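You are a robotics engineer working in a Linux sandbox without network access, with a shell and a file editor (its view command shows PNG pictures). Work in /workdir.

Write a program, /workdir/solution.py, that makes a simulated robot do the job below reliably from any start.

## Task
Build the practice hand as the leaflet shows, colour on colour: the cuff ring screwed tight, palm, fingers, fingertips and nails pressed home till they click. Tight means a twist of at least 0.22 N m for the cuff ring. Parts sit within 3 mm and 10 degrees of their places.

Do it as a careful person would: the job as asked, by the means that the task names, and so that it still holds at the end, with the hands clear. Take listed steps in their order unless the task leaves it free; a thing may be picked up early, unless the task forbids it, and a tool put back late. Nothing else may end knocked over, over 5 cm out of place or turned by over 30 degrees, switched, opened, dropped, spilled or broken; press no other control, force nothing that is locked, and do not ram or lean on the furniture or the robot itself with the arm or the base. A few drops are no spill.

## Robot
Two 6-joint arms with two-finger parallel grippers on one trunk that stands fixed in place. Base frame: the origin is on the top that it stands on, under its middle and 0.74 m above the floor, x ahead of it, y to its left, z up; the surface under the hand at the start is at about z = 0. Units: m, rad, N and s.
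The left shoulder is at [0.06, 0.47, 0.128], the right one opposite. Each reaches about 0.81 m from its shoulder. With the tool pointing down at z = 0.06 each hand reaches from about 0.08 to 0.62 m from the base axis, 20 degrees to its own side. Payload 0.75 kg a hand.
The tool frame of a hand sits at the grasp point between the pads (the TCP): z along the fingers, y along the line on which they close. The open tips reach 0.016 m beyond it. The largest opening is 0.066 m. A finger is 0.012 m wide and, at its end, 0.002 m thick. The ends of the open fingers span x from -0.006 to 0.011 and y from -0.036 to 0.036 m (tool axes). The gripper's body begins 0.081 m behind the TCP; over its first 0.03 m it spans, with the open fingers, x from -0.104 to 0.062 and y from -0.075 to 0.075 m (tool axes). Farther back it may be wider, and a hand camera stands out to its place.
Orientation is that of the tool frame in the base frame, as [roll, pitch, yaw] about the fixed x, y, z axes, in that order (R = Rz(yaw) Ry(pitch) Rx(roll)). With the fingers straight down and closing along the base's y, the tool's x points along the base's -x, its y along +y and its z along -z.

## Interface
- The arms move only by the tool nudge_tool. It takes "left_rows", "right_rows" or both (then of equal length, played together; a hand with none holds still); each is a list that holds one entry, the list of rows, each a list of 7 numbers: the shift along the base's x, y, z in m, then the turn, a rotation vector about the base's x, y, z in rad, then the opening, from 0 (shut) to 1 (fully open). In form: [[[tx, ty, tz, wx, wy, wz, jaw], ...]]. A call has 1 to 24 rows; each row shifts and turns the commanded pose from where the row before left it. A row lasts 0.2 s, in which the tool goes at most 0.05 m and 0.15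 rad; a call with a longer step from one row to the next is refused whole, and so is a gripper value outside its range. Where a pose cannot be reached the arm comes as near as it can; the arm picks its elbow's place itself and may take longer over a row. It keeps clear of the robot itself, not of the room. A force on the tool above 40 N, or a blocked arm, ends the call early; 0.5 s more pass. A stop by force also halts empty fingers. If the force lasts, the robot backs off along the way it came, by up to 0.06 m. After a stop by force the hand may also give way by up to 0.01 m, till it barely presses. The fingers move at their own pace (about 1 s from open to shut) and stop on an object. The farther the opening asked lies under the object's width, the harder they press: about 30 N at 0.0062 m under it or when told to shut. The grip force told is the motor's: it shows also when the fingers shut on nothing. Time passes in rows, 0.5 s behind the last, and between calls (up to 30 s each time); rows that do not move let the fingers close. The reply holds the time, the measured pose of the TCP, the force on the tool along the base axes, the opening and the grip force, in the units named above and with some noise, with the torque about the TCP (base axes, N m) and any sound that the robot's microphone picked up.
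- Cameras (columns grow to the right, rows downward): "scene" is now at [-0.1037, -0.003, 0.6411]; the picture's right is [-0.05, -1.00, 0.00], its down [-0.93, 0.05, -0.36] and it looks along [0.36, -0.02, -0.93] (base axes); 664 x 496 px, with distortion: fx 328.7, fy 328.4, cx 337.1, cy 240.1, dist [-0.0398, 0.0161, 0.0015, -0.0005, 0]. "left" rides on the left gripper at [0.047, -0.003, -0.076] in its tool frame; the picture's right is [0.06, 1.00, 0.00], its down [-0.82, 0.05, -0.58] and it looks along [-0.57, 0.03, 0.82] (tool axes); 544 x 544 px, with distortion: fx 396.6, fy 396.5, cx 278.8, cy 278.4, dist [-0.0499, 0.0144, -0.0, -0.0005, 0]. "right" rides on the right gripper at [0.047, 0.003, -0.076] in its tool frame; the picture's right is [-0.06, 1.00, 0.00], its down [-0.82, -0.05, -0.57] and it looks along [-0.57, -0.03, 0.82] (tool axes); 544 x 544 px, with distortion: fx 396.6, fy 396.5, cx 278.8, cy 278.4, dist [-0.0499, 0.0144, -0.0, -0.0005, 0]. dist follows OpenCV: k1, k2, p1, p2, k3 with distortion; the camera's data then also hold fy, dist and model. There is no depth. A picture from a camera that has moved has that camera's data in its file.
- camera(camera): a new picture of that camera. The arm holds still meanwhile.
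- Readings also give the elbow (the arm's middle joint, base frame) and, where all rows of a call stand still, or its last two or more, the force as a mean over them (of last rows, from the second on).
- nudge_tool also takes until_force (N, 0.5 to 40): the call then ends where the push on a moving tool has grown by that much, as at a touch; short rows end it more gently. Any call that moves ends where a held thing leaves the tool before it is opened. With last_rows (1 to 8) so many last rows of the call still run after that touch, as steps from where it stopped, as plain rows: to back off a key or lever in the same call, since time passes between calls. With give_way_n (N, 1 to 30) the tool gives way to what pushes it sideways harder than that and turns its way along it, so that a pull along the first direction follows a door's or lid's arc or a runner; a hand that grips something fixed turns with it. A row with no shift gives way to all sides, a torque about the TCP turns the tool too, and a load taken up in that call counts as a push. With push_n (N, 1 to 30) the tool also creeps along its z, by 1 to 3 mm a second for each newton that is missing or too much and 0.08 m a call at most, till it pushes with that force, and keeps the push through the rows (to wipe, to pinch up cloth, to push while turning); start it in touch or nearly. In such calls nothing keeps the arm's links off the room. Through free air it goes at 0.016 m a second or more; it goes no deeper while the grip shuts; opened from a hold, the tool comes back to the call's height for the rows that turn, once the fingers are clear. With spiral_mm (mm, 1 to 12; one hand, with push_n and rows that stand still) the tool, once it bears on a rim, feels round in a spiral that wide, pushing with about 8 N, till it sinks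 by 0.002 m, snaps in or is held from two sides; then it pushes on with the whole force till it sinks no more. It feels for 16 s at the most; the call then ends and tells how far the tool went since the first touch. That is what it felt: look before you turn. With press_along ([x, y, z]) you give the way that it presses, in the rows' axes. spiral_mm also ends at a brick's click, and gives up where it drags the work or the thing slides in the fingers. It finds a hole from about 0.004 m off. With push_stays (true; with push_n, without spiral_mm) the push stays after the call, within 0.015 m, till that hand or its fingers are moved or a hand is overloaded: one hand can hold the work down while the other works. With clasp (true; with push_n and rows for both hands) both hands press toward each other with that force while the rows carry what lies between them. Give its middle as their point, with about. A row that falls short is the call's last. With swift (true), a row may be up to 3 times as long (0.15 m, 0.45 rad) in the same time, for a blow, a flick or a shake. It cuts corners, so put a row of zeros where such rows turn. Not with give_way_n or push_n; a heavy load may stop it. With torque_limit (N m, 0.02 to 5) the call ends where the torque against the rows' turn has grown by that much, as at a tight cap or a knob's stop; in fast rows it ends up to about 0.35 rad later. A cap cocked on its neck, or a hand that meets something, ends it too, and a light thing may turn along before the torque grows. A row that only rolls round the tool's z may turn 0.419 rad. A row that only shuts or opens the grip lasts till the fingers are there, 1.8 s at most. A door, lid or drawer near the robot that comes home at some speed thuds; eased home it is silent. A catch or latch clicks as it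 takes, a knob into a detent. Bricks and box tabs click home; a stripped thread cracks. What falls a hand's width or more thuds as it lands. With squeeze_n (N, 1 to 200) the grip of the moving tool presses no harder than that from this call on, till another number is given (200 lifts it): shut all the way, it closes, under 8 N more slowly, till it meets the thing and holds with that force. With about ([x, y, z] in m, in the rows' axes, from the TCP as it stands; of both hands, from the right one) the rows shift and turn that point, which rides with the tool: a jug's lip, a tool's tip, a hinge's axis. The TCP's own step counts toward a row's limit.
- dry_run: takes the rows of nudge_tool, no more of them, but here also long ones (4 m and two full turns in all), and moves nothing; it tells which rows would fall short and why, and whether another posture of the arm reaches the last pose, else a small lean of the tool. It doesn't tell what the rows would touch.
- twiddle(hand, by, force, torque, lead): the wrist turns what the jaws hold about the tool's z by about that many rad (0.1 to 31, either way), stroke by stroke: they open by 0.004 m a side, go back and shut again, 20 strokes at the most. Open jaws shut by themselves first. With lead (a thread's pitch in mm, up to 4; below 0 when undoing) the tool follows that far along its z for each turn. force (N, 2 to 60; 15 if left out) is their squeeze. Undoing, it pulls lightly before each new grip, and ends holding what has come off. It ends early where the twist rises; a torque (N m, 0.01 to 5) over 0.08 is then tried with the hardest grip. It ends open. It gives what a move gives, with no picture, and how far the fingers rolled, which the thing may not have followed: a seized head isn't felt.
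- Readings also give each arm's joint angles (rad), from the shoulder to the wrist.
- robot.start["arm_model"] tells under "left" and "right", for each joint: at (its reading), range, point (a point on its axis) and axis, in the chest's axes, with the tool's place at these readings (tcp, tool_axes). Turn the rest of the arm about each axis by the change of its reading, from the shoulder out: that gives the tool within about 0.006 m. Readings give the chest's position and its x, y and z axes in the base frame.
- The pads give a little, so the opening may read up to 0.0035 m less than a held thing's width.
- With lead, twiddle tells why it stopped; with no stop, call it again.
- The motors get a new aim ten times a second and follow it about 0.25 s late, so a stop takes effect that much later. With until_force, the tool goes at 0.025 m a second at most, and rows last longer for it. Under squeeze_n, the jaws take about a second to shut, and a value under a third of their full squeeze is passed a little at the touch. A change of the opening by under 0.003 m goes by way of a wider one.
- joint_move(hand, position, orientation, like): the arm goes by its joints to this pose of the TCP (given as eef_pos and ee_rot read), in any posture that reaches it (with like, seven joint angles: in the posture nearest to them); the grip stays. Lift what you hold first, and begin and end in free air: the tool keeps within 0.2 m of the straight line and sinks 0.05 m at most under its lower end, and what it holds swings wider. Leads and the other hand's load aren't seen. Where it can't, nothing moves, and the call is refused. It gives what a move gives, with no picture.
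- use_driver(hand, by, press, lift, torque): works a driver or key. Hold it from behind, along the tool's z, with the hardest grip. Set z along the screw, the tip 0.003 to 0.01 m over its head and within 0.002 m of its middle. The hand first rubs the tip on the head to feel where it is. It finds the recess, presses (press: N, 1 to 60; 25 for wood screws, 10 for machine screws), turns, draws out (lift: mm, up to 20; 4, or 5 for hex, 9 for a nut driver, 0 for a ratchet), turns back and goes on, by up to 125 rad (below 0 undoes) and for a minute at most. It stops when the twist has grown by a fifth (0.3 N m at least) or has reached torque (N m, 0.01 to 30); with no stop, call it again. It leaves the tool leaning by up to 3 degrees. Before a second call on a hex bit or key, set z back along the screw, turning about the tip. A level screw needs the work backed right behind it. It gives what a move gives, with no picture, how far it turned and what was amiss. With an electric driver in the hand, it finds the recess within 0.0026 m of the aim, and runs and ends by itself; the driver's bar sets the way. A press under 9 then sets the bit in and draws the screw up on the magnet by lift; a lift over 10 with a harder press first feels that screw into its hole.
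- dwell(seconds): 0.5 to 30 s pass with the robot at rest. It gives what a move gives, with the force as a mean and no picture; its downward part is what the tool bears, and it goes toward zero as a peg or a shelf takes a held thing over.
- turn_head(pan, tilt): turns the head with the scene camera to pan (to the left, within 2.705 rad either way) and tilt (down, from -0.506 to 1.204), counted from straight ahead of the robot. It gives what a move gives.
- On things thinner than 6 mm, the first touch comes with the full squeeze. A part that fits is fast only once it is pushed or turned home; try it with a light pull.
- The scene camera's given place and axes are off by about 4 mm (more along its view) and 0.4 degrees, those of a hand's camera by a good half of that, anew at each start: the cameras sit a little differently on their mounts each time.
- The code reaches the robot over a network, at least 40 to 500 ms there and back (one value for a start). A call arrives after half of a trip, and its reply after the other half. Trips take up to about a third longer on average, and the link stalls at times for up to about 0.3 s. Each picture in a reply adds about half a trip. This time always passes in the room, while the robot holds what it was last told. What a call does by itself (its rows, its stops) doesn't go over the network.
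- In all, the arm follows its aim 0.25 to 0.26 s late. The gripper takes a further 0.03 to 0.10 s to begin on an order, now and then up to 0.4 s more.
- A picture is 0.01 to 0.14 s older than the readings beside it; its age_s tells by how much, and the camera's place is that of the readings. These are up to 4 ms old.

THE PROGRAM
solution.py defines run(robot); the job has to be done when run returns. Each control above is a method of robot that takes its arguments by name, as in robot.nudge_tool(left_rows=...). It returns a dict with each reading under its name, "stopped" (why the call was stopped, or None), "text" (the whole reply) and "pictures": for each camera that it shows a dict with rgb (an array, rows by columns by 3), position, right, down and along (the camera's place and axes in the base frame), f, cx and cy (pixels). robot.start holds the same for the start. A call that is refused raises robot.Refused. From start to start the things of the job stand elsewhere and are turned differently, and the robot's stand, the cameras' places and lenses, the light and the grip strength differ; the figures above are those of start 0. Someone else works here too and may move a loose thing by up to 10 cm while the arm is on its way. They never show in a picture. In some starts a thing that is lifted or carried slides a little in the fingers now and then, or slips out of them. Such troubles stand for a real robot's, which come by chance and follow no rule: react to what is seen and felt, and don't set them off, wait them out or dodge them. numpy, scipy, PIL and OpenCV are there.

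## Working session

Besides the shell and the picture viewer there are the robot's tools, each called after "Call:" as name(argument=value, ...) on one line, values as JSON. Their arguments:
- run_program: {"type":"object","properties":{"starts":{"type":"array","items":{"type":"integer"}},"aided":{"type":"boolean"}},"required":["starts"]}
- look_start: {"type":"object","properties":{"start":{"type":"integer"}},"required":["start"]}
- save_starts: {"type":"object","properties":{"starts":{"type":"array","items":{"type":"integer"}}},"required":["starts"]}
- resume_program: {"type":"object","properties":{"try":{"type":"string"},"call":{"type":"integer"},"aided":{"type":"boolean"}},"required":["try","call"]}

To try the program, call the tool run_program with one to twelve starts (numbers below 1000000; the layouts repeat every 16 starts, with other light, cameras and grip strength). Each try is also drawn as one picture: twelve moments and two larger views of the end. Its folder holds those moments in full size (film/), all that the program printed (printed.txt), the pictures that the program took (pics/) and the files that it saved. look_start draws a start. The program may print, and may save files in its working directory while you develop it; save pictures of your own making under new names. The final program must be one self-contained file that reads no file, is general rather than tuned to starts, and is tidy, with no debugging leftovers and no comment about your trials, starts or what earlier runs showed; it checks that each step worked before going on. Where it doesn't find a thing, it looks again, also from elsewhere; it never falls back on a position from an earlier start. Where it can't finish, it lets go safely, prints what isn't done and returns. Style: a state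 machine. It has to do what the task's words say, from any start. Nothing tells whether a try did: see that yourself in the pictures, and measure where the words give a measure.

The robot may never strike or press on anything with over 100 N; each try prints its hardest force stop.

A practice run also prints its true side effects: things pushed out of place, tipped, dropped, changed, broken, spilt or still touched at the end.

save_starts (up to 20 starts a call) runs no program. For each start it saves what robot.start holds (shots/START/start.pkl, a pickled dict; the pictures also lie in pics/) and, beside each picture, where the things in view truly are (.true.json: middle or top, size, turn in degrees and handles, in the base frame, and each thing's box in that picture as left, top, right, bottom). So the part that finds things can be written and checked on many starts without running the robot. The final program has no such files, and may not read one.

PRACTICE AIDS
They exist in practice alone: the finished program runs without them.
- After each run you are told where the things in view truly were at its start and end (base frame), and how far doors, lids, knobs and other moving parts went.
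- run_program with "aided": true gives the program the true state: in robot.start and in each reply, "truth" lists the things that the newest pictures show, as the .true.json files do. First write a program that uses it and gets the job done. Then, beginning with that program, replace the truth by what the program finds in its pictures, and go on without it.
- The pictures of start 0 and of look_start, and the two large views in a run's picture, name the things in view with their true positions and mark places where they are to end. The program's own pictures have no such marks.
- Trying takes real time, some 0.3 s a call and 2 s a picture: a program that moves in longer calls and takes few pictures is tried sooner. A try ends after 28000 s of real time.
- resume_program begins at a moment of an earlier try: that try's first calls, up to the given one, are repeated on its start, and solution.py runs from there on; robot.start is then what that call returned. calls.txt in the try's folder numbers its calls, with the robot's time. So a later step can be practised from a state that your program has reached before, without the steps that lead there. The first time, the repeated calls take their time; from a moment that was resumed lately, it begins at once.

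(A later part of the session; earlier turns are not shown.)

```bash
cd /workdir; cat src/c_see.py src/d_arm.py
```

```text
# ---------------------------------------------------------------- pictures

# For each stuff: hue (degrees in the log-colour plane), its tolerance, least and most
# colourfulness, least and most brightness against the table.
LOOKS = np.array([
    (0, 999, -9, 9, -9, 9),          # any
    (-38, 19, 0.16, 1.15, 0.1, 9),   # skin
    (0, 999, -9, 0.2, 0.33, 9),      # white
    (0, 999, -9, 0.28, -9, 0.6),     # dark
    (0, 999, -9, 0.22, -9, 9),       # metal
    (0, 999, -9, 9, -9, 0.55),       # hole
    (3, 22, 0.36, 9, -9, 9),         # red
    (-78, 18, 0.46, 9, 0.1, 9),      # yellow
    (-150, 38, 0.2, 9, -9, 9),       # green
    (122, 38, 0.24, 9, -9, 9),       # blue
    (54, 28, 0.26, 9, -9, 9),        # purple
    (-76, 18, 0.3, 9, -9, 9),        # gold
    (0, 999, -9, 0.28, -9, 0.4),     # jaw
], np.float32)


GAMMA = 2.0


def ramp(x, width):
    return np.clip(0.5 + x / width, 0, 1)


def camera_pose(picture):
    axes = np.column_stack([picture[k] for k in ("right", "down", "along")])
    return pose(picture["position"], Rotation.from_matrix(axes).as_matrix())


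class View:
    """One picture, white-balanced. Its camera has the pose eye on a carrier."""

    def __init__(self, picture, carrier, eye):
        self.carrier, self.eye = carrier, eye
        self.f = np.array([picture["f"], picture.get("fy", picture["f"])])
        self.centre = np.array([picture["cx"], picture["cy"]])
        self.dist = np.array(picture.get("dist", np.zeros(5)), float)
        rgb = np.asarray(picture["rgb"], np.float32)[..., :3]
        self.size = np.array(rgb.shape[1::-1])
        sample = rgb[::4, ::4].reshape(-1, 3) + 1
        pale = sample[(sample.max(1) < 1.22 * sample.min(1)) & (sample.max(1) < 252)]
        bright = pale[pale.sum(1) >= 0.8 * np.percentile(pale.sum(1), 92)] if len(pale) > 200 else sample
        self.white = np.median(bright, axis=0)
        self.rgb = cv2.GaussianBlur(rgb * (200 / self.white).astype(np.float32), (0, 0), 0.6)
        self.masks = {}

    @property
    def T(self):
        return self.carrier.T @ self.eye

    def pixels(self, points):
        """Where points in the camera's frame show."""
        x, y = (points[:, :2] / np.maximum(points[:, 2:], 0.01)).T
        k1, k2, p1, p2 = self.dist[:4]
        r = np.minimum(x * x + y * y, 2.0)
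        k = 1 + k1 * r + k2 * r * r
        return self.centre + self.f * np.c_[x * k + 2 * p1 * x * y + p2 * (r + 2 * x * x),
                                            y * k + 2 * p2 * x * y + p1 * (r + 2 * y * y)]

    def project(self, points):
        return self.pixels(carry(inv(self.T), np.atleast_2d(points)))

    def rays(self, pixels):
        K = np.array([[self.f[0], 0, self.centre[0]], [0, self.f[1], self.centre[1]], [0, 0, 1]])
        xy = cv2.undistortPoints(np.array(pixels, float).reshape(-1, 1, 2), K, self.dist)[:, 0]
        rays = np.c_[xy, np.ones(len(xy))] @ self.T[:3, :3].T
        return rays / norm(rays)[:, None]

    def on_plane(self, pixels, z):
        rays = self.rays(pixels)
        return self.T[:3, 3] + rays * ((z - self.T[2, 3]) / np.minimum(rays[:, 2:], -0.02))

    def mask(self, stuff):
        if stuff not in self.masks:
            if "traits" not in self.masks:
                self.masks["traits"] = traits(self.rgb)
            self.masks[stuff] = likeness(self.masks["traits"], LOOKS[stuff])
        return self.masks[stuff]


def traits(rgb):
    logs = np.log(np.maximum(rgb, 0) + 8)
    a, b = logs[..., 0] - logs[..., 1], logs[..., 2] - logs[..., 1]
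    return np.degrees(np.arctan2(b, a)), np.hypot(a, b), rgb.mean(-1) / 200


def likeness(seen, look):
    hue, strength, light = seen
    off = np.abs((hue - look[0] + 180) % 360 - 180)
    return (ramp(look[1] - off, 10) * ramp(strength - look[2], 0.12) * ramp(look[3] - strength, 0.15)
            * ramp(light - look[4], 0.12) * ramp(look[5] - light, 0.2))


class Body:
    """A shape at a pose: in the base frame, or in the frame of what it is on (a body or a hand)."""

    def __init__(self, shape, T, on=None):
        self.shape, self.T, self.on = shape, T, on
        self.mute = False
        self.match = self.seen = 0.0

    @property
    def place(self):
        return self.T if self.on is None else self.on.place @ self.T

    def chain(self):
        return [self] + ([] if self.on is None else self.on.chain())

    def shift(self, step):
        self.T = nudged(self.T, step)


class Drawing:
    """The bodies as the view should show them, painted far to near."""

    def __init__(self, view, bodies):
        clouds, rows, count = [], [], 0
        for b, body in enumerate(bodies):
            s, T = body.shape, inv(view.T) @ body.place
            eye = inv(T)[:3, 3]
            cloud = carry(T, s.points)
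            facing = ((eye - s.points[s.start]) * s.normal).sum(1) >= 0
            shown = facing & (np.minimum.reduceat(cloud[:, 2], s.start) > 0.012)
            far = np.abs(s.height - eye[2]) - (s.stuff == JAW)
            rows.append(np.c_[far, s.start + count, s.end + count, s.stuff, s.surface_of + 1000 * b,
                              s.trust * (not body.mute), np.full(len(far), b)][shown])
            clouds.append(cloud)
            count += len(cloud)
        self.cloud = np.concatenate(clouds)
        self.first = np.cumsum([0] + [len(c) for c in clouds])
        self.uv = np.clip(view.pixels(self.cloud), -1500, 2000).astype(np.float32)
        rows = np.concatenate(rows)
        rows = np.r_[[[9, 0, 0, ANY, -1, 0, -1]], rows[np.argsort(-rows[:, 0], kind="stable")]]
        self.stuff, self.surface, self.body = rows[:, [3, 4, 6]].T.astype(int)
        self.trust = rows[:, 5]
        self.ranks = np.zeros(view.size[::-1], np.uint16)
        self.hulls = []
        fixed = np.round(self.uv * 16).astype(np.int32)
        for rank, (start, end) in enumerate(rows[1:, 1:3].astype(int).tolist(), 1):
            hull = cv2.convexHull(self.uv[start:end], returnPoints=False)[:, 0] + start
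            cv2.fillConvexPoly(self.ranks, fixed[hull], rank, 8, 4)
            if self.trust[rank] > 0 and len(hull) > 2:
                self.hulls.append((rank, hull))

    def rank_at(self, uv):
        u, v = np.round(uv).astype(int).T
        return self.ranks[np.clip(v, 0, self.ranks.shape[0] - 1), np.clip(u, 0, self.ranks.shape[1] - 1)]

    def edges(self, pitch=3.0):
        """Points along the visible edges, with their outward normals and the stuff on both sides."""
        if not self.hulls:
            return None
        a = np.concatenate([h for _, h in self.hulls])
        sizes = np.array([len(h) for _, h in self.hulls])
        following = np.arange(1, len(a) + 1)
        following[np.cumsum(sizes) - 1] -= sizes
        b, rank = a[following], np.repeat([r for r, _ in self.hulls], sizes)
        along = (self.uv[b] - self.uv[a]).astype(float)
        length = norm(along) + 1e-9
        reach = np.cumsum(length)
        at = np.arange(pitch / 2, reach[-1], pitch)
        k = np.searchsorted(reach, at)
        t = (1 - (reach[k] - at) / length[k])[:, None]
        a, b, rank = a[k], b[k], rank[k]
        uv = self.uv[a] + t * along[k]
        normal = along[k][:, ::-1] * (1, -1) / length[k][:, None]
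        inner, outer = self.rank_at(uv - 1.2 * normal), self.rank_at(uv + 1.6 * normal)
        keep = ((self.surface[inner] == self.surface[rank]) & (outer < rank)
                & (self.surface[outer] != self.surface[rank])
                & (self.stuff[self.rank_at(uv + 5 * normal)] != JAW)
                & (uv > 6).all(1) & (uv < np.array(self.ranks.shape[::-1]) - 7).all(1))
        a, b, t, rank, outer = a[keep], b[keep], t[keep], rank[keep], outer[keep]
        return dict(uv=uv[keep], normal=normal[keep], point=self.cloud[a] * (1 - t) + self.cloud[b] * t,
                    inside=self.stuff[rank], outside=self.stuff[outer], trust=self.trust[rank],
                    body=self.body[rank], corners=(a, b, t))


def find_edges(view, edges, reach):
    """How far along its normal each edge point truly shows (pixels), and how sure that is."""
    steps = np.arange(-reach - 3, reach + 3.1, 0.5, dtype=np.float32)
    line = edges["uv"][:, None] + steps[None, :, None] * edges["normal"][:, None]
    side = edges["normal"][:, None, ::-1] * (1, -1)
    colours = sum(cv2.remap(view.rgb, (line + k * side).astype(np.float32), None, cv2.INTER_LINEAR,
                            borderMode=cv2.BORDER_REPLICATE) for k in (-1, 0, 1)) / 3
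    n = len(steps)
    light = (np.maximum(colours, 0) / 200) ** GAMMA
    slope = norm(light[:, 7:n - 3] - light[:, 3:n - 7])
    contrast = norm(colours[:, 7:n - 3] - colours[:, 3:n - 7])[:, 1:-1]
    seen = traits(colours)
    inner = likeness(seen, LOOKS[edges["inside"]].T[..., None])
    outer = likeness(seen, LOOKS[edges["outside"]].T[..., None])
    unknown = ((edges["outside"] == ANY) & np.isin(edges["inside"], (SKIN, DARK, GOLD)))[:, None]
    outer = np.where(unknown, 1 - 0.7 * inner, outer)
    mid, before, after = slope[:, 1:-1], slope[:, :-2], slope[:, 2:]
    fits = (0.08 + 0.92 * np.maximum(inner[:, 2:n - 10], inner[:, :n - 12])) \
        * (0.08 + 0.92 * np.maximum(outer[:, 10:n - 2], outer[:, 12:]))
    score = (mid >= before) * (mid > after) * contrast ** 2 / (contrast ** 2 + 18 ** 2) * fits
    best = np.argmax(score * np.exp(-0.7 * (steps[6:-6] / reach) ** 2), axis=1)
    row = np.arange(len(best))
    mid, before, after = mid[row, best], before[row, best], after[row, best]
    offset = steps[6:-6][best] + 0.25 * np.clip((after - before) / (2 * mid - before - after + 1e-6), -1, 1)
    return offset, score[row, best]


def pixel_gradient(view, edges):
    """Pixels along each edge's normal for a metre that its point moves in the camera's frame."""
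    X = edges["point"]
    xy = X[:, :2] / X[:, 2:]
    n = edges["normal"] * view.f / X[:, 2:] * (1 + 2 * view.dist[0] * (xy ** 2).sum(1, keepdims=True))
    return np.c_[n, -(n * xy).sum(1)]


def sway_of(loose, points, moved):
    """How the points move in the base frame as the loose things do; moved says which thing carries which."""
    J = np.zeros((len(points), 3, 6 * len(loose)))
    for k, thing in enumerate(loose):
        rows, place = moved[k] != 0, thing.place
        axes = place[:3, :3] @ thing.T[:3, :3].T
        J[rows, :, 6 * k:6 * k + 3] = axes
        J[rows, :, 6 * k + 3:6 * k + 6] = np.cross(axes.T, points[rows, None] - place[:3, 3]).transpose(0, 2, 1)
        J[rows, :, 6 * k:6 * k + 6] *= moved[k][rows, None, None]
    return J


def fit(view, bodies, loose, prior, reaches, starts=None):
    """Moves the loose things till the bodies' edges lie on the picture's. The first of them carries
    the camera; prior is their joint covariance. Gives the whole step and the new covariance.
    A body's outline may show a little stouter or slimmer than drawn: that says nothing of its distance."""
    starts = starts or [thing.T for thing in loose]
    size, extra = 6 * len(loose), 2 * len(bodies)
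    moves = np.array([[thing in body.chain() for body in bodies] for thing in loose], float)
    moves[0] -= 1
    H0 = np.eye(size + extra)
    H0[:size, :size] = np.linalg.inv(prior)
    H = H0
    for body in bodies:
        body.match = body.seen = 0.0
    for reach in reaches:
        edges = Drawing(view, bodies).edges()
        if edges is None or len(edges["uv"]) < 8:
            break
        offset, score = find_edges(view, edges, reach)
        g = pixel_gradient(view, edges) @ view.T[:3, :3].T
        J = np.zeros((len(g), size + extra))
        J[:, :size] = np.einsum("ni,nij->nj", g, sway_of(loose, carry(view.T, edges["point"]), moves[:, edges["body"]]))
        skin = edges["inside"] == SKIN
        J[np.arange(len(g)), size + 2 * edges["body"] + skin] = (
            (edges["outside"] != edges["inside"]) * np.hypot(0.25, np.where(skin, 0.15, 0.04) * MM * norm(g)))
        pull = H0[:, :size] @ np.concatenate([gap(T0, thing.T) for T0, thing in zip(starts, loose)])
        step = np.zeros(size + extra)
        for width in np.array([0.8, 0.5, 0.3, 0.3]) * reach:
            w = score * edges["trust"] / (1 + ((offset - J @ step) / width) ** 2) ** 2
            H = H0 + J.T @ (J * w[:, None])
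            step = np.linalg.solve(H, pull + J.T @ (w * offset))
        for k, thing in enumerate(loose):
            thing.T = nudged(thing.T, step[6 * k:6 * k + 6])
        good = np.minimum(score / 0.4, 1) * np.exp(-0.5 * ((offset - J @ step) / 0.8) ** 2)
        plain = edges["trust"] * np.where(edges["inside"] == edges["outside"], 0.25, 1)
        for k, body in enumerate(bodies):
            rows = edges["body"] == k
            body.seen = plain[rows].sum()
            body.match = (good * plain)[rows].sum() / (body.seen + 1e-6)
    return np.concatenate([gap(thing.T, T0) for T0, thing in zip(starts, loose)]), np.linalg.inv(H)[:size, :size]


def slide(view, bodies, moving, reach):
    """The shift in the picture, up to reach pixels, that best lays the moving bodies' colours on it."""
    drawing = Drawing(view, bodies)
    stuff = drawing.stuff[drawing.ranks]
    shown = np.array([not b.mute and b in moving for b in bodies] + [False])[drawing.body][drawing.ranks]
    if shown.sum() < 20:
        return np.zeros(2), 0.0
    x, y, w, h = cv2.boundingRect(cv2.dilate(shown.astype(np.uint8), np.ones((13, 13), np.uint8)))
    stuff, shown = stuff[y:y + h, x:x + w], shown[y:y + h, x:x + w]
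    total, full = 0.0, 1e-6
    for kind in np.unique(stuff[shown]):
        if kind in (ANY, METAL, HOLE) or kind == WHITE and SKIN in stuff[shown]:
            continue
        inside = ((stuff == kind) & shown).astype(np.uint8)
        around = cv2.dilate(inside, np.ones((11, 11), np.uint8)) * (stuff != kind) * (stuff != JAW)
        core = cv2.erode(inside, np.ones((15, 15), np.uint8))
        weight = 3.0 if RED <= kind <= PURPLE else 1.0 if kind != DARK else 0.5
        pattern = weight * (inside - 0.8 * core - 0.6 * around).astype(np.float32)
        seen = cv2.copyMakeBorder(view.mask(kind), reach, reach, reach, reach, cv2.BORDER_REPLICATE)
        total = total + cv2.matchTemplate(seen[y:y + h + 2 * reach, x:x + w + 2 * reach], pattern, cv2.TM_CCORR)
        full += pattern[pattern > 0].sum()
    if np.isscalar(total):
        return np.zeros(2), 0.0
    steps = np.arange(-reach, reach + 1) / reach
    score = total / full - 0.12 * (steps[:, None] ** 2 + steps ** 2)
    v, u = np.unravel_index(np.argmax(score), score.shape)
    return np.array([u - reach, v - reach], float), total[v, u] / full
# ---------------------------------------------------------------- the arms

UPPER_ARM = np.array([0.05955, 0.0, 0.3])
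FOREARM, HAND = 0.3, 0.2
LOWEST = np.array([-3.05, -1.81, 0.04, -3.05, 0.15, -3.05])
HIGHEST = np.array([3.05, 1.22, 3.1, 3.05, 2.199, 3.05])
STIFFNESS = np.array([43.0, 265.0, 227.0, 10.0, 37.0, 10.4])       # N m per rad
SAG = np.array([0.0, 2.23, 2.12, 12.0, 8.8, 0.0]) * DEG            # per metre that the hand's weight has as a lever
SLACK = np.array([0.31, 0.04, 0.02, 0.1, 0.08, 0.32]) * DEG        # what a joint's friction holds back without load
OPENING = 0.066
DOWN = np.diag([-1.0, 1.0, -1.0])


class Trouble(Exception):
    """A step did not go as planned."""


class Unreachable(Trouble):
    """No way leads there."""


def links(shoulder, q):
    """The tool's pose, and a point on each joint's axis and that axis."""
    waist = rot_z(q[..., 0])
    upper = waist @ rot_y(q[..., 1])
    fore = upper @ rot_y(q[..., 2]) @ rot_z(q[..., 3])
    tool = fore @ rot_y(q[..., 4]) @ rot_z(q[..., 5])
    elbow = shoulder + upper @ UPPER_ARM
    wrist = elbow + FOREARM * fore[..., 2]
    root = shoulder + 0 * elbow
    return (pose(wrist + HAND * tool[..., 2], tool), np.stack([root, root, elbow, wrist, wrist, wrist], -2),
            np.stack([waist[..., 2], waist[..., 1], waist[..., 1], fore[..., 2], fore[..., 1], tool[..., 2]], -2))


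def jacobian(shoulder, q, point):
    _, points, axes = links(shoulder, q)
    return np.r_[np.cross(axes, point - points).T, axes.T]


def joints_for(shoulder, T):
    """The joint angles for one pose or many; NaN where the arm is too short."""
    R = T[..., :3, :3]
    w = T[..., :3, 3] - HAND * R[..., 2] - shoulder
    waist, out = np.arctan2(w[..., 1], w[..., 0]), np.hypot(w[..., 0], w[..., 1])
    upper, crook = norm(UPPER_ARM), np.arctan2(UPPER_ARM[0], UPPER_ARM[2])
    c = ((w * w).sum(-1) - upper ** 2 - FOREARM ** 2) / (2 * upper * FOREARM)
    bend = np.arccos(np.where(np.abs(c) < 1, c, np.nan))
    lift = np.arctan2(out, w[..., 2]) - np.arctan2(FOREARM * np.sin(bend), upper + FOREARM * np.cos(bend))
    cw, sw, cp, sp = np.cos(waist), np.sin(waist), np.cos(lift + bend), np.sin(lift + bend)
    x, y, z = (np.einsum("...i,...ij->...j", np.stack(axis, -1), R)
               for axis in ((cw * cp, sw * cp, -sp), (-sw, cw, 0 * cw), (cw * sp, sw * sp, cp)))
    return np.stack([waist, lift - crook, bend + crook, np.arctan2(y[..., 2], x[..., 2]),
                     np.arccos(np.clip(z[..., 2], -1, 1)), np.arctan2(z[..., 1], -z[..., 0])], -1)


def lag_of(q):
    """How far the command must lead the joints against the arm's weight, and how much more against friction."""
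    T, points, _ = links(np.zeros(3), q)
    sag = SAG * jacobian(np.zeros(3), q, points[3] + 0.03 * T[:3, 2])[2]
    return sag, SLACK + 0.64 * np.abs(sag)


def leeway(q):
    """How far the joints are from their limits, a stretched elbow counting as one."""
    return np.nan_to_num(np.minimum(np.minimum(q - LOWEST, HIGHEST - q).min(-1), q[..., 2] - 0.5), nan=-9)


class Belief:
    """The joint covariance of all that is estimated. Each owner holds its own mean and can shift it."""

    def __init__(self):
        self.slots, self.P = {}, np.zeros((0, 0))

    def reset(self, owner, spread):
        if owner not in self.slots:
            self.slots[owner] = slice(len(self.P), len(self.P) + len(spread))
            self.P = np.pad(self.P, (0, len(spread)))
        self.fade(owner, np.zeros(len(spread)), spread)

    def drop(self, owner):
        slot = self.slots.pop(owner)
        self.P = np.delete(np.delete(self.P, slot, 0), slot, 1)
        size = slot.stop - slot.start
        self.slots = {other: s if s.start < slot.start else slice(s.start - size, s.stop - size)
                      for other, s in self.slots.items()}

    def fade(self, owner, keep, spread):
        slot = self.slots[owner]
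        self.P[slot] *= keep[:, None]
        self.P[:, slot] *= keep
        self.P[slot, slot] += covariance(spread)

    def loosen(self, owner, spread):
        self.fade(owner, np.ones(len(spread)), spread)

    def spread(self, owner):
        return np.sqrt(np.diag(self.P)[self.slots[owner]])

    def map(self, owners):
        """How the owners' poses follow from the state."""
        G = np.zeros((6 * len(owners), len(self.P)))
        for k, owner in enumerate(owners):
            G[6 * k:6 * k + 6, self.slots[owner]] = owner.sway()
        return G

    def learn(self, G, prior, step, posterior):
        gain = np.linalg.solve(prior, G @ self.P).T
        self.P -= gain @ (prior - posterior) @ gain.T
        self.P = (self.P + self.P.T) / 2
        change = gain @ step
        for owner, slot in self.slots.items():
            owner.shift(change[slot])


def covariance(spread):
    spread = np.asarray(spread, float)
    return np.diag(spread ** 2) if spread.ndim == 1 else spread


class Arm:
    """One arm. T is the true pose of its jaws: the readings, with the errors learnt so far."""

    PLAY = 0.12 * DEG

    def __init__(self, robot, side, belief):
        self.robot, self.side, self.belief = robot, side, belief
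        start = robot.start
        self.shoulder = np.array(start["chest position"]) + start["arm_model"][side]["point"][1]
        self.unlearn()
        self.bias, self.jaw, self.held, self.q, self.aim = np.zeros(6), 1.0, None, None, None
        self.jaws, self.clicked, self.refusals = Body(None, np.eye(4), self), False, []
        self.take(start)
        self.eye = inv(self.told) @ camera_pose(start["pictures"][side])

    def unlearn(self):
        self.offsets, self.play, self.flange = np.zeros(6), np.zeros(6), pose([0.0016, 0.0009, 0.001])
        self.belief.reset(self, np.r_[np.array([1.5, 1, 1, 3.5, 2, 3]) * DEG, [self.PLAY] * 6,
                                      [1.2 * MM] * 3, [0.25 * DEG] * 3])

    @property
    def place(self):
        return self.T

    def chain(self):
        return [self]

    def shift(self, step):
        self.offsets, self.play = self.offsets + step[:6], self.play + step[6:12]
        self.flange = nudged(self.flange, step[12:])
        self.T = self.pose_at(self.q)

    def sway(self):
        J = jacobian(self.shoulder, self.q + self.offsets, self.T[:3, 3])
        return np.c_[J, J, np.kron(np.eye(2), self.T[:3, :3])]

    def pose_at(self, q):
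        return links(self.shoulder, q + self.offsets + self.play)[0] @ self.flange

    def joints_at(self, T):
        """The joint readings at which the jaws truly have this pose."""
        return joints_for(self.shoulder, T @ inv(self.flange)) - self.offsets - self.play

    def take(self, reply):
        self.reply = reply
        self.force, self.torque = np.array(reply[self.side + "_wrist_force"]), np.array(reply[self.side + "_torque"])
        self.width = reply[self.side + "_grip_width"]
        self.jaws.shape = jaws_shape(self.width)
        turn = Rotation.from_euler("xyz", reply[self.side + "_ee_rot"]).as_matrix()
        self.is_at(pose(reply[self.side + "_eef_pos"], turn))

    def is_at(self, told):
        self.told = told
        q = joints_for(self.shoulder, told)
        if np.isnan(q).any():
            q = self.q
        if self.q is not None:
            keep = np.exp(-np.abs(q - self.q).max() / 0.15 - 0.01)
            self.play = self.play * keep
            self.belief.fade(self, np.r_[np.ones(6), [keep] * 6, np.ones(6)],
                             np.r_[[0.02 * DEG * (1 - keep)] * 6, [self.PLAY * np.sqrt(1 - keep ** 2)] * 6, np.zeros(6)])
        self.q = q
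        self.T = self.pose_at(q)

    def call(self, tool, **arguments):
        self.take(getattr(self.robot, tool)(**arguments))
        self.listen(self.reply)

    def listen(self, reply):
        self.clicked |= re.search(r"heard:.*(snap|click)", reply["text"]) is not None

    def sync(self):
        """Sets the command to a known pose: the one at which the arm stays where it is."""
        self.aim, self.bias = self.q + lag_of(self.q)[0], np.zeros(6)
        T = links(self.shoulder, self.aim)[0]
        try:
            self.call("joint_move", hand=self.side, position=T[:3, 3].tolist(),
                      orientation=Rotation.from_matrix(T[:3, :3]).as_euler("xyz").tolist(),
                      like=self.reply[self.side + "_joint angles"])
        except self.robot.Refused:
            pass

    def send(self, rows, **options):
        """False if the torque limit ended the rows; any other stop is trouble."""
        for k in range(0, len(rows), 24):
            self.call("nudge_tool", **{self.side + "_rows": [np.array(rows[k:k + 24]).tolist()]}, **options)
            stop, text = self.reply["stopped"], self.reply["text"]
            if stop or "out of reach" in text:
                self.aim = self.q.copy()
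                if "now the measured one" not in text:
                    self.sync()
                if not stop:
                    self.refusals.append(self.q)
                    raise Unreachable(f"the {self.side} arm would meet the robot")
                if "torque" not in stop:
                    raise Trouble(f"the {self.side} arm was stopped: {stop}")
                return False
        return True

    def command(self, aims, jaw=None, pace=1.0, rest=0, **options):
        """Takes the command through these joint angles."""
        self.jaw = self.jaw if jaw is None else jaw
        rows = []
        for a, b in zip([self.aim] + list(aims), aims):
            count = 1
            while True:
                poses = links(self.shoulder, np.linspace(a, b, count + 1))[0]
                steps = np.array([gap(B, A) for A, B in zip(poses, poses[1:])])
                over = max(norm(steps[:, :3]).max() / 0.047, norm(steps[:, 3:]).max() / 0.143,
                           np.abs(b - a).max() / count / 0.2) / pace
                if over <= 1:
                    break
                count = int(np.ceil(count * over))
            rows += [np.r_[step, self.jaw] for step in steps]
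        self.aim = np.array(aims[-1])
        return self.send(rows + [np.r_[np.zeros(6), self.jaw]] * rest, **options)

    def follow(self, path, free=True, **options):
        """Takes the joints through these readings, with the command ahead of their friction and sag.
        What error is left after moves through free air, as from a load, is learnt as a bias."""
        sag, slack = lag_of(self.q)
        aims, lead = [], np.clip((self.aim - self.q - sag - self.bias) / slack, -1, 1)
        for last, q in zip([self.q] + list(path), path):
            way, (sag, slack) = np.clip((q - last) / (0.12 * DEG), -1, 1), lag_of(q)
            lead = lead + np.abs(way) * (np.sign(way) - lead)
            aims.append(q + sag + self.bias + lead * slack)
        self.command(aims, **options)
        if free and np.abs(self.q - q).max() < 1.5 * DEG:
            self.bias = self.bias + 0.25 * (q - self.q) * (np.abs(way) == 1)

    def line(self, T, pitch=0.02):
        """Joint readings along the straight way to T."""
        step = gap(T, self.T)
        count = int(np.ceil(max(norm(step[:3]) / pitch, norm(step[3:]) / (5 * pitch), 1)))
        return [self.joints_at(nudged(self.T, step * k / count)) for k in range(1, count + 1)]

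    def go(self, T, pitch=0.02, **options):
        path = self.line(T, pitch)
        if leeway(np.array(path)).min() < -0.1:
            raise Unreachable(f"the {self.side} arm is at the end of a joint")
        self.follow(path, **options)

    def settle(self, T, point, tolerance, tries):
        """Repeats a move till this point of the tool is at its place. False if it stays far off."""
        def error():
            return norm((carry(T, point) - carry(self.T, point)) * (1, 1, 0.4))

        for _ in range(tries):
            if error() > tolerance:
                self.go(T)
        return error() < 0.0025

    def push(self, point, force):
        """Adds a force at the point: each soft joint is commanded as far on as it will give."""
        self.command([self.aim + jacobian(self.shoulder, self.q, point)[:3].T @ force / STIFFNESS])

    def relax(self):
        self.command([self.q + lag_of(self.q)[0] + self.bias])

    def roll(self, angle, sink=0.0, **options):
        """Turns the last joint alone (clockwise, looking along the fingers), going down a little."""
        aim = joints_for(self.shoulder, shifted(links(self.shoulder, self.aim)[0], -sink * UP))
        return self.command([np.r_[aim[:5], self.aim[5] + angle]], **options)

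    def grip(self, width):
        self.jaw = min(width / OPENING, 1.0)
        self.send([np.r_[np.zeros(6), self.jaw]] * 2)

    def picture(self):
        reply = self.robot.camera(camera=self.side)
        self.listen(reply)
        return View(reply["pictures"][self.side], self, self.eye)
```

```bash
cd /workdir; cat src/e_world.py src/f_space.py
```

```text
# ---------------------------------------------------------------- what is where

# Spreads of a pose: three of its place, three of its turn.
STANDING = np.array([0.006, 0.006, 0.0002, 0.15 * DEG, 0.15 * DEG, 4 * DEG])
LYING = np.array([0.006, 0.006, 0.0012, 5 * DEG, 5 * DEG, 5 * DEG])
SEATED = np.array([0.00015, 0.00015, 0.0001, 0.15 * DEG, 0.15 * DEG, 0.7 * DEG])
SHAPE_ERROR = np.array([0.00012] * 3 + [0.25 * DEG] * 3)
CAMERA_ERROR = np.array([0.0001] * 3 + [0.05 * DEG] * 3)
GOOD_MATCH = 0.5


@lru_cache(None)
def shape_of(name, covered=()):
    colour, _, kind = name.rpartition(" ")
    if kind == "leaflet":
        return leaflet_shape()
    if kind == "board":
        return board_shape(colour == "nail")
    if colour:
        return dict(finger=finger_shape, tip=tip_shape, nail=nail_shape)[kind](colour, covered)
    return dict(base=base_shape, wrist=wrist_shape, ring=ring_shape, palm=palm_shape)[kind](covered)


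def seat_of(name):
    """The part that this one goes on, and its pose there."""
    colour, _, kind = name.rpartition(" ")
    if kind == "wrist":
        return "base", pose([0, 0, DIM["base"][3] * MM])
    if kind == "ring":
        return "base", pose([0, 0, 0.019])
    if kind == "palm":
        return "wrist", pose([0, 0, DIM["wrist"][8] * MM])
    if kind == "finger":
        x, z, _ = DIM[colour + " stub"]
        return "palm", pose(np.array([x, 0, z]) * MM)
    if kind == "tip":
        x, z = DIM[colour + " finger"][2:]
        return colour + " finger", pose(np.array([x, 0, z]) * MM)
    _, _, z, _, _, y = DIM[colour + " tip"]
    return colour + " tip", pose(np.array([0, -y, z]) * MM)


def slot_of(k):
    """The pose of a nail in one of the board's slots."""
    pitch, row, _, _, top = DIM["nail board"]
    return pose(np.array([(k - 2) * pitch, row, top]) * MM)


class Thing(Body):
    def __init__(self, name, T=None, on=None):
        super().__init__(shape_of(name), T, on)
        self.name = name
        self.colour, _, self.kind = name.rpartition(" ")

    @staticmethod
    def sway():
        return np.eye(6)

    @property
    def middle(self):
        return carry(self.place, self.shape.middle)

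    @property
    def least_match(self):
        """Nails show few sharp edges, and the jaws shade what they hold."""
        return 0.38 if self.kind == "nail" or isinstance(self.on, Arm) else 0.6 if self.kind == "base" else GOOD_MATCH


class Head:
    """The scene camera. T is its true pose, as far as the things found with the hands' cameras tell."""

    def __init__(self, robot):
        self.robot, self.T = robot, camera_pose(robot.start["pictures"]["scene"])

    @property
    def place(self):
        return self.T

    def picture(self):
        return View(self.robot.camera(camera="scene")["pictures"]["scene"], self, np.eye(4))


class World:
    """The things found so far, and posts (strangers) where something stands that is not known yet."""

    def __init__(self, robot):
        self.robot, self.belief, self.things, self.strangers = robot, Belief(), {}, []
        self.arms, self.head = [Arm(robot, side, self.belief) for side in ("left", "right")], Head(robot)
        self.table = self.base_home = None

    def __getitem__(self, name):
        return self.things[name]

    def put(self, name, T, spread, on=None):
        thing = self.things.setdefault(name, Thing(name))
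        thing.T, thing.on = T, on
        self.belief.reset(thing, spread)
        self.dress()
        return thing

    def forget(self, thing):
        for other in self.riders(thing):
            del self.things[other.name]
            self.belief.drop(other)
        self.dress()

    def riders(self, thing):
        """The thing and all that is on it."""
        return [other for other in self.things.values() if thing in other.chain()]

    def dress(self):
        """Leaves out of each shape the pegs and tabs that are hidden in another thing."""
        for thing in self.things.values():
            hidden = [other.name for other in self.things.values() if other.on is thing]
            thing.shape = shape_of(thing.name, tuple(hidden + ["tab"] * (thing.kind == "nail" and isinstance(thing.on, Thing))))

    def move_to(self, thing, on, spread):
        """The thing now rides on another, or on nothing."""
        self.put(thing.name, thing.place if on is None else inv(on.place) @ thing.place, spread, on)

    def find_jaws(self, arm):
        """Measures where the camera sits between the jaws."""
        view = arm.picture()
        fit(view, [arm.jaws], [arm, arm.jaws], covariance([1e-6] * 6 + [0.002] * 3 + [0.004] * 3), (14, 10, 6, 4, 3, 2))
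        if arm.jaws.match > 0.3:
            arm.eye = inv(arm.jaws.T) @ arm.eye
        arm.jaws.T, arm.jaws.mute = np.eye(4), True

    def in_sight(self, view, farthest=0.45):
        seen = []
        for thing in self.things.values():
            x = carry(inv(view.T), thing.middle)
            radius = norm(thing.shape.high - thing.shape.low) / 2
            if np.abs(x[:2]).max() < radius + 0.72 * x[2] + 0.02 and norm(x) < farthest + radius:
                seen.append(thing)
        return seen

    def backdrop(self, view, leave_out=()):
        """What the view shows, as bodies that only hide others."""
        bodies = [thing for thing in self.in_sight(view) if thing not in leave_out] + [view.carrier.jaws]
        for body in bodies:
            body.mute = True
        return bodies

    def look(self, view, subjects=()):
        """Learns from a hand's picture. False, with nothing learnt, if a subject does not show as it should."""
        arm, bodies = view.carrier, self.backdrop(view)
        things = bodies[:-1]
        if any(subject not in things for subject in subjects):
            return False
        loose = [arm] + [t for t in self.things.values() if any(t in thing.chain() for thing in things)]
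        G = self.belief.map(loose)
        prior = G @ self.belief.P @ G.T + covariance(np.r_[CAMERA_ERROR, np.tile(SHAPE_ERROR, len(loose) - 1)])
        starts = [thing.T for thing in loose]
        for subject in subjects:
            subject.mute = False
        left = line_up(view, bodies, loose, prior, subjects)
        reach = min(2.5 * max((blur(view, loose, left, subject) for subject in subjects), default=0), 24)
        if reach > 9:
            _, left = fit(view, bodies, loose, prior, (reach, 0.7 * reach, 0.5 * reach), starts)
        for thing in things:
            in_other_hand = isinstance(thing.chain()[-1], Arm) and thing.chain()[-1] is not arm
            thing.mute = thing not in subjects and (
                thing.kind == "leaflet" or in_other_hand or blur(view, loose, left, thing) > 7)
        fit(view, bodies, loose, prior, (8, 5, 3), starts)
        for thing in things:
            thing.mute = thing not in subjects and thing.match < GOOD_MATCH
        step, posterior = fit(view, bodies, loose, prior, (2.5, 2), starts)
        for thing, T in zip(loose, starts):
            thing.T = T
        if any(subject.match < subject.least_match or subject.seen < 8 for subject in subjects):
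            return False
        self.belief.learn(G, prior, step, posterior)
        return True

    def doubt(self, thing, other):
        """The things that carry these two, their covariance, and how the one's origin moves against the other."""
        loose = list(dict.fromkeys(thing.chain() + other.chain()))
        G = self.belief.map(loose)
        moved = np.array([[(t in thing.chain()) - (t in other.chain())] for t in loose])
        return G, G @ self.belief.P @ G.T + 1e-12 * np.eye(len(G)), sway_of(loose, thing.place[None, :3, 3], moved)[0]

    def touch(self, thing, other, error, spread):
        """Learns from a touch that the thing is lower against the other than thought, by so much."""
        G, prior, J = self.doubt(thing, other)
        gain = prior @ J[2] / (J[2] @ prior @ J[2] + spread ** 2)
        self.belief.learn(G, prior, -gain * error, prior - np.outer(gain, J[2] @ prior))


def pixel_sway(view, loose, thing, point):
    """How a point of the thing moves in the picture as the loose things do."""
    uv = view.project(np.r_[[point], point + 1e-4 * np.eye(3)])
    moved = np.array([[(other in thing.chain()) - (k == 0)] for k, other in enumerate(loose)])
    return (uv[1:] - uv[0]).T / 1e-4 @ sway_of(loose, point[None], moved)[0]


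def widest(J, prior):
    return np.sqrt(np.linalg.eigvalsh(J @ prior @ J.T)[-1])


def blur(view, loose, prior, thing):
    """By how many pixels the ends of the thing may be off."""
    ends = carry(thing.place, thing.shape.middle + np.outer((-0.4, 0.4), thing.shape.high - thing.shape.low))
    return max(widest(pixel_sway(view, loose, thing, end), prior) for end in ends)


def line_up(view, bodies, loose, prior, subjects):
    """A first, coarse step: each subject that may be far off is slid onto its colours. Gives the doubt left."""
    starts, step = [thing.T for thing in loose], np.zeros(len(prior))
    for subject in subjects:
        J = pixel_sway(view, loose, subject, subject.middle)
        if widest(J, prior) > 3.5:
            shift, score = slide(view, bodies, [subject], int(min(3 * widest(J, prior) + 4, 90)))
            if score > 0.35:
                gain = prior @ J.T @ np.linalg.inv(J @ prior @ J.T + 2.0 ** 2 * np.eye(2))
                step, prior = step + gain @ shift, prior - gain @ J @ prior
                for k, thing in enumerate(loose):
                    thing.T = nudged(starts[k], step[6 * k:6 * k + 6])
    return prior
# ---------------------------------------------------------------- keeping clear

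PLENTY = 0.03           # room beyond this is not measured
WIDE_BERTH = 0.016      # the room kept while travelling
TIGHTEST = -0.003       # the margins may be used up by this much where there is no other way


def packed(x0, x1, y0, y1, z0, z1, radius=16):
    """Balls (middle, radius) that fill a box."""
    axes = [np.linspace(a + 0.8 * radius, b - 0.8 * radius, int(np.ceil((b - a) / (1.7 * radius))))
            for a, b in ((x0, x1), (y0, y1), (z0, z1))]
    middles = np.stack(np.meshgrid(*axes), -1).reshape(-1, 3)
    return np.c_[middles, np.full(len(middles), radius)] * MM


GRIPPER = np.r_[packed(-30, 26, -75, 75, -111, -84), np.array([(52, 0, -83, 12)]) * MM,
                packed(-102, -50, -24, 24, -136, -88), packed(-60, -20, -20, 20, -150, -110, 24),
                np.array([(0, 0, z, 36) for z in (-130, -160, -195)]) * MM]


def shut_jaw():
    table, points = np.array(DIM["jaw"]), []
    for z in (15.6, 10, 4, -3, -10, -19, -29, -40, -52, -66):
        x0, x1, inner, outer = (np.interp(-z, -table[:, 0], column) for column in table.T[1:])
        points += [(x, y, z) for x in (x0, (x0 + x1) / 2, x1) for y in (inner, outer)]
    return np.array(points) * MM


SHUT_JAW = shut_jaw()


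def jaw_points(width):
    """Points all over both jaws, for one opening or many."""
    points = SHUT_JAW + np.asarray(width)[..., None, None] * (0, 0.5, 0)
    return np.concatenate([points, points * (1, -1, 1)], -2)


def limb_balls(joints):
    """Middles and radii of balls along the upper arm and the forearm."""
    shoulder, elbow, wrist = (joints[..., k, None, :] for k in (0, 2, 3))
    up, out = np.array([0.55, 0.75, 1.0])[:, None], np.arange(1, 8)[:, None] / 8
    return (np.concatenate([shoulder + up * (elbow - shoulder), elbow + out * (wrist - elbow)], -2),
            np.array([45, 45, 62, 50, 36, 36, 38, 40, 38, 40]) * MM)


def from_segment(points, a, b):
    t = np.clip(((points - a) * (b - a)).sum(-1) / ((b - a) ** 2).sum(-1), 0, 1)
    return norm(points - a - t[..., None] * (b - a))


def blocks_of(shape, T):
    return [(T @ pose(block[:3]), block[3:6], block[6]) for block in shape.blocks]


def post(x, y, radius, low, high):
    return pose([x, y, (low + high) / 2]), (radius, radius, (high - low) / 2), radius


class Obstacles:
    """Blocks with rounded upright edges, each given by its pose, half sizes and that radius."""

    def __init__(self, blocks):
        T = np.array([block[0] for block in blocks])
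        half, self.radius = np.array([block[1] for block in blocks]), np.array([block[2] for block in blocks])
        self.turn, self.core = T[:, :3, :3], half - self.radius[:, None] * (1, 1, 0)
        self.origin = np.einsum("ki,kij->kj", T[:, :3, 3], self.turn)
        extent = np.einsum("kij,kj->ki", np.abs(self.turn), half)
        self.low, self.high = T[:, :3, 3] - extent, T[:, :3, 3] + extent

    def room(self, points, radii, plenty=PLENTY):
        """For each set of balls, the least gap to a block."""
        reach = np.max(radii) + plenty
        near = (points.min(1)[:, None] - reach < self.high) & (points.max(1)[:, None] + reach > self.low)
        room, pairs = np.full(len(points), plenty), np.argwhere(near.all(-1))
        for start in range(0, len(pairs), 1000):
            n, k = pairs[start:start + 1000].T
            x, y, z = np.moveaxis(np.abs(points[n] @ self.turn[k] - self.origin[k, None]) - self.core[k, None], -1, 0)
            flat = outside(x, y) - self.radius[k, None]
            np.minimum.at(room, n, (outside(flat, z) - radii).min(1))
        return room

    def hand_room(self, T, widths):
        room = self.room(carry(T, GRIPPER[:, :3]), GRIPPER[:, 3] + 0.004)
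        for width in widths:
            room = np.minimum(room, self.room(carry(T, jaw_points(width)), 0.001))
        return room


def outside(a, b):
    return np.sqrt(np.maximum(a, 0) ** 2 + np.maximum(b, 0) ** 2) + np.minimum(np.maximum(a, b), 0)


def furniture(world):
    """The table, the camera's pole and the arms' feet, with the margin that the robot itself keeps."""
    blocks = [(pose([0.2, 0, -0.1]), (2, 2, 0.1), 0), (pose([-0.06, 0, 0.25], rot_y(-19 * DEG)), (0.034, 0.034, 0.42), 0.034),
              post(0, 0, 0.062, 0, 0.05), post(0.006, 0, 0.044, 0, 0.1)]
    for arm in world.arms:
        x, y, _ = arm.shoulder
        blocks += [post(x, y, 0.12, 0, 0.09), post(x, y, 0.085, 0, 0.175),
                   (pose([x - 0.12, y, 0.04]), (0.09, 0.085, 0.04), 0.01)]
    return blocks


class Space(Obstacles):
    """The room that one arm has, with what it holds, among all but the things left out."""

    def __init__(self, world, arm, leave_out=(), more=(), load=None):
        self.arm, self.load = arm, None
        blocks = furniture(world) + list(more) + world.strangers
        for thing in world.things.values():
            if thing not in leave_out and arm not in thing.chain():
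                blocks += blocks_of(thing.shape, thing.place)
        for other in world.arms:
            if other is not arm:
                middles, radii = limb_balls(links(other.shoulder, other.q)[1])
                balls = np.r_[np.c_[middles, radii], np.c_[carry(other.T, GRIPPER[:, :3]), GRIPPER[:, 3]],
                              [np.r_[carry(other.T, (0, 0, -0.035)), 0.055]]]
                blocks += [post(x, y, r, z - r, z + r) for x, y, z, r in balls]
        super().__init__(blocks)
        if load is not None:
            points = carry(load.T, load.shape.points)
            self.load = points[np.unique(np.round(points / 0.008), axis=0, return_index=True)[1]]

    def room_at(self, q, widths):
        """The room at each of these joint readings, with the jaws open by each of the widths."""
        arm = self.arm
        T, joints, _ = links(arm.shoulder, q + arm.offsets)
        T = T @ arm.flange
        middles, radii = limb_balls(joints)
        room = np.minimum(self.hand_room(T, widths), self.room(middles, radii + 0.004))
        if self.load is not None:
            room = np.minimum(room, self.room(carry(T, self.load), 0.001))
        balls, radii = carry(T, GRIPPER[:-3, :3]), GRIPPER[:-3, 3]
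        shoulder, elbow, wrist = (joints[:, k, None] for k in (0, 2, 3))
        own = np.minimum(from_segment(balls, shoulder, elbow) - 0.045, from_segment(balls, elbow, wrist) - 0.036)
        return np.min([room, 3 * (own - radii).min(1)] + [sweep(q, refused) - 0.012 for refused in arm.refusals], 0)

    def strain(self, poses, widths):
        """How awkward each way is: it leads through the poses in the first axis. Infinite if there is none."""
        shape = poses[0].shape[:-2]
        widths = np.array([np.broadcast_to(width, shape).ravel() for width in widths])
        q = self.arm.joints_at(np.reshape(poses, (len(poses), -1, 4, 4)))
        free = leeway(q).min(0)
        room = np.where((free > 0.02) & (np.ptp(q, axis=0).max(-1) < 1.2), PLENTY, -1)
        for stage in q:
            left = room > TIGHTEST
            if left.any():
                room[left] = np.minimum(room[left], self.room_at(stage[left], widths[:, left]))
        cost = pinch(room) + 1.5 * np.clip(1 - free / 0.25, 0, 1) ** 2 + 0.4 * np.sin(np.nan_to_num(q[0, :, 3])) ** 2
        return cost.reshape(shape)

    def free_roll(self, T):
        """The ends of the longest roll that the open hand can make at this pose, as joint readings, or None."""
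        q = np.tile(self.arm.joints_at(T), (59, 1))
        q[:, 5] = np.linspace(-2.9, 2.9, len(q))
        if leeway(q).min() < 0.02:
            return None
        blocked = np.flatnonzero(np.r_[True, self.room_at(q, [OPENING]) < 0.003, True])
        k = np.diff(blocked).argmax()
        return q[[blocked[k], blocked[k + 1] - 2]] if np.diff(blocked)[k] > 6 else None

    def clear(self, a, b, width, ends=()):
        """Whether the way from a to b keeps a wide berth, or a narrower one near the tight ends."""
        q = np.linspace(a, b, int(sweep(a, b) / 0.014) + 2)
        needed = np.full(len(q), WIDE_BERTH)
        for end, room in ends:
            needed = np.minimum(needed, room - 0.002 + 0.08 * sweep(q, end))
        return (self.room_at(q, [width]) >= needed).all()

    def route(self, start, goal, width):
        """Joint readings that lead from start to goal round everything, or None."""
        ends = list(zip((start, goal), self.room_at(np.array([start, goal]), [width])))
        if self.clear(start, goal, width, ends):
            return [goal]
        random, nodes = np.random.default_rng(0), []
        for q in (start, goal):
            T = self.arm.pose_at(q)
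            nodes += [self.arm.joints_at(shifted(T, far * (share * UP - (1 - share) * T[:3, 2])))
                      for far in (0.03, 0.07, 0.12, 0.2) for share in (0, 0.5, 1)]
            nodes += [np.r_[q[0], lift, elbow, q[3:]] for lift, elbow in ((-0.5, 1.7), (-0.1, 1.2), (-0.8, 1.5))]
        for count in (30, 150):
            nodes = np.array(nodes)
            nodes = nodes[leeway(nodes) > 0]
            a, b = nodes[random.integers(len(nodes), size=(2, count))]
            nodes = np.r_[nodes, a + random.random((count, 6)) * (b - a) + random.normal(size=(count, 6)) * 0.12]
            nodes = nodes[leeway(nodes) > 0]
            path = self.search(np.r_[[start, goal], nodes[self.room_at(nodes, [width]) > 0.3 * WIDE_BERTH]], width, ends)
            if path:
                return path
        return None

    def search(self, nodes, width, ends):
        """The shortest way from the first node to the second; links are checked only once they are wanted."""
        lengths, checked = sweep(nodes[:, None], nodes) + 0.08, set()
        for _ in range(250):
            before = dijkstra(lengths, indices=1, return_predecessors=True)[1]
            if before[0] < 0:
                break
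            path = [0]
            while path[-1] != 1:
                path.append(before[path[-1]])
            for a, b in zip(path, path[1:]):
                if (a, b) not in checked and not self.clear(nodes[a], nodes[b], width, ends):
                    lengths[a, b] = lengths[b, a] = np.inf
                    break
                checked.add((a, b))
            else:
                return list(nodes[path[1:]])
        return None


def pinch(room):
    cost = 3 * np.clip(1 - room / 0.007, 0, 1) ** 2 + 0.4 * np.clip(1 - room / 0.02, 0, 1)
    return np.where(room > TIGHTEST, cost + 10 * np.minimum(room, 0) / TIGHTEST, np.inf)


def sweep(a, b):
    """Roughly how far the hand's farthest point goes between two sets of joint angles."""
    return norm((a - b) * (0.55, 0.55, 0.45, 0.2, 0.22, 0.11))
```

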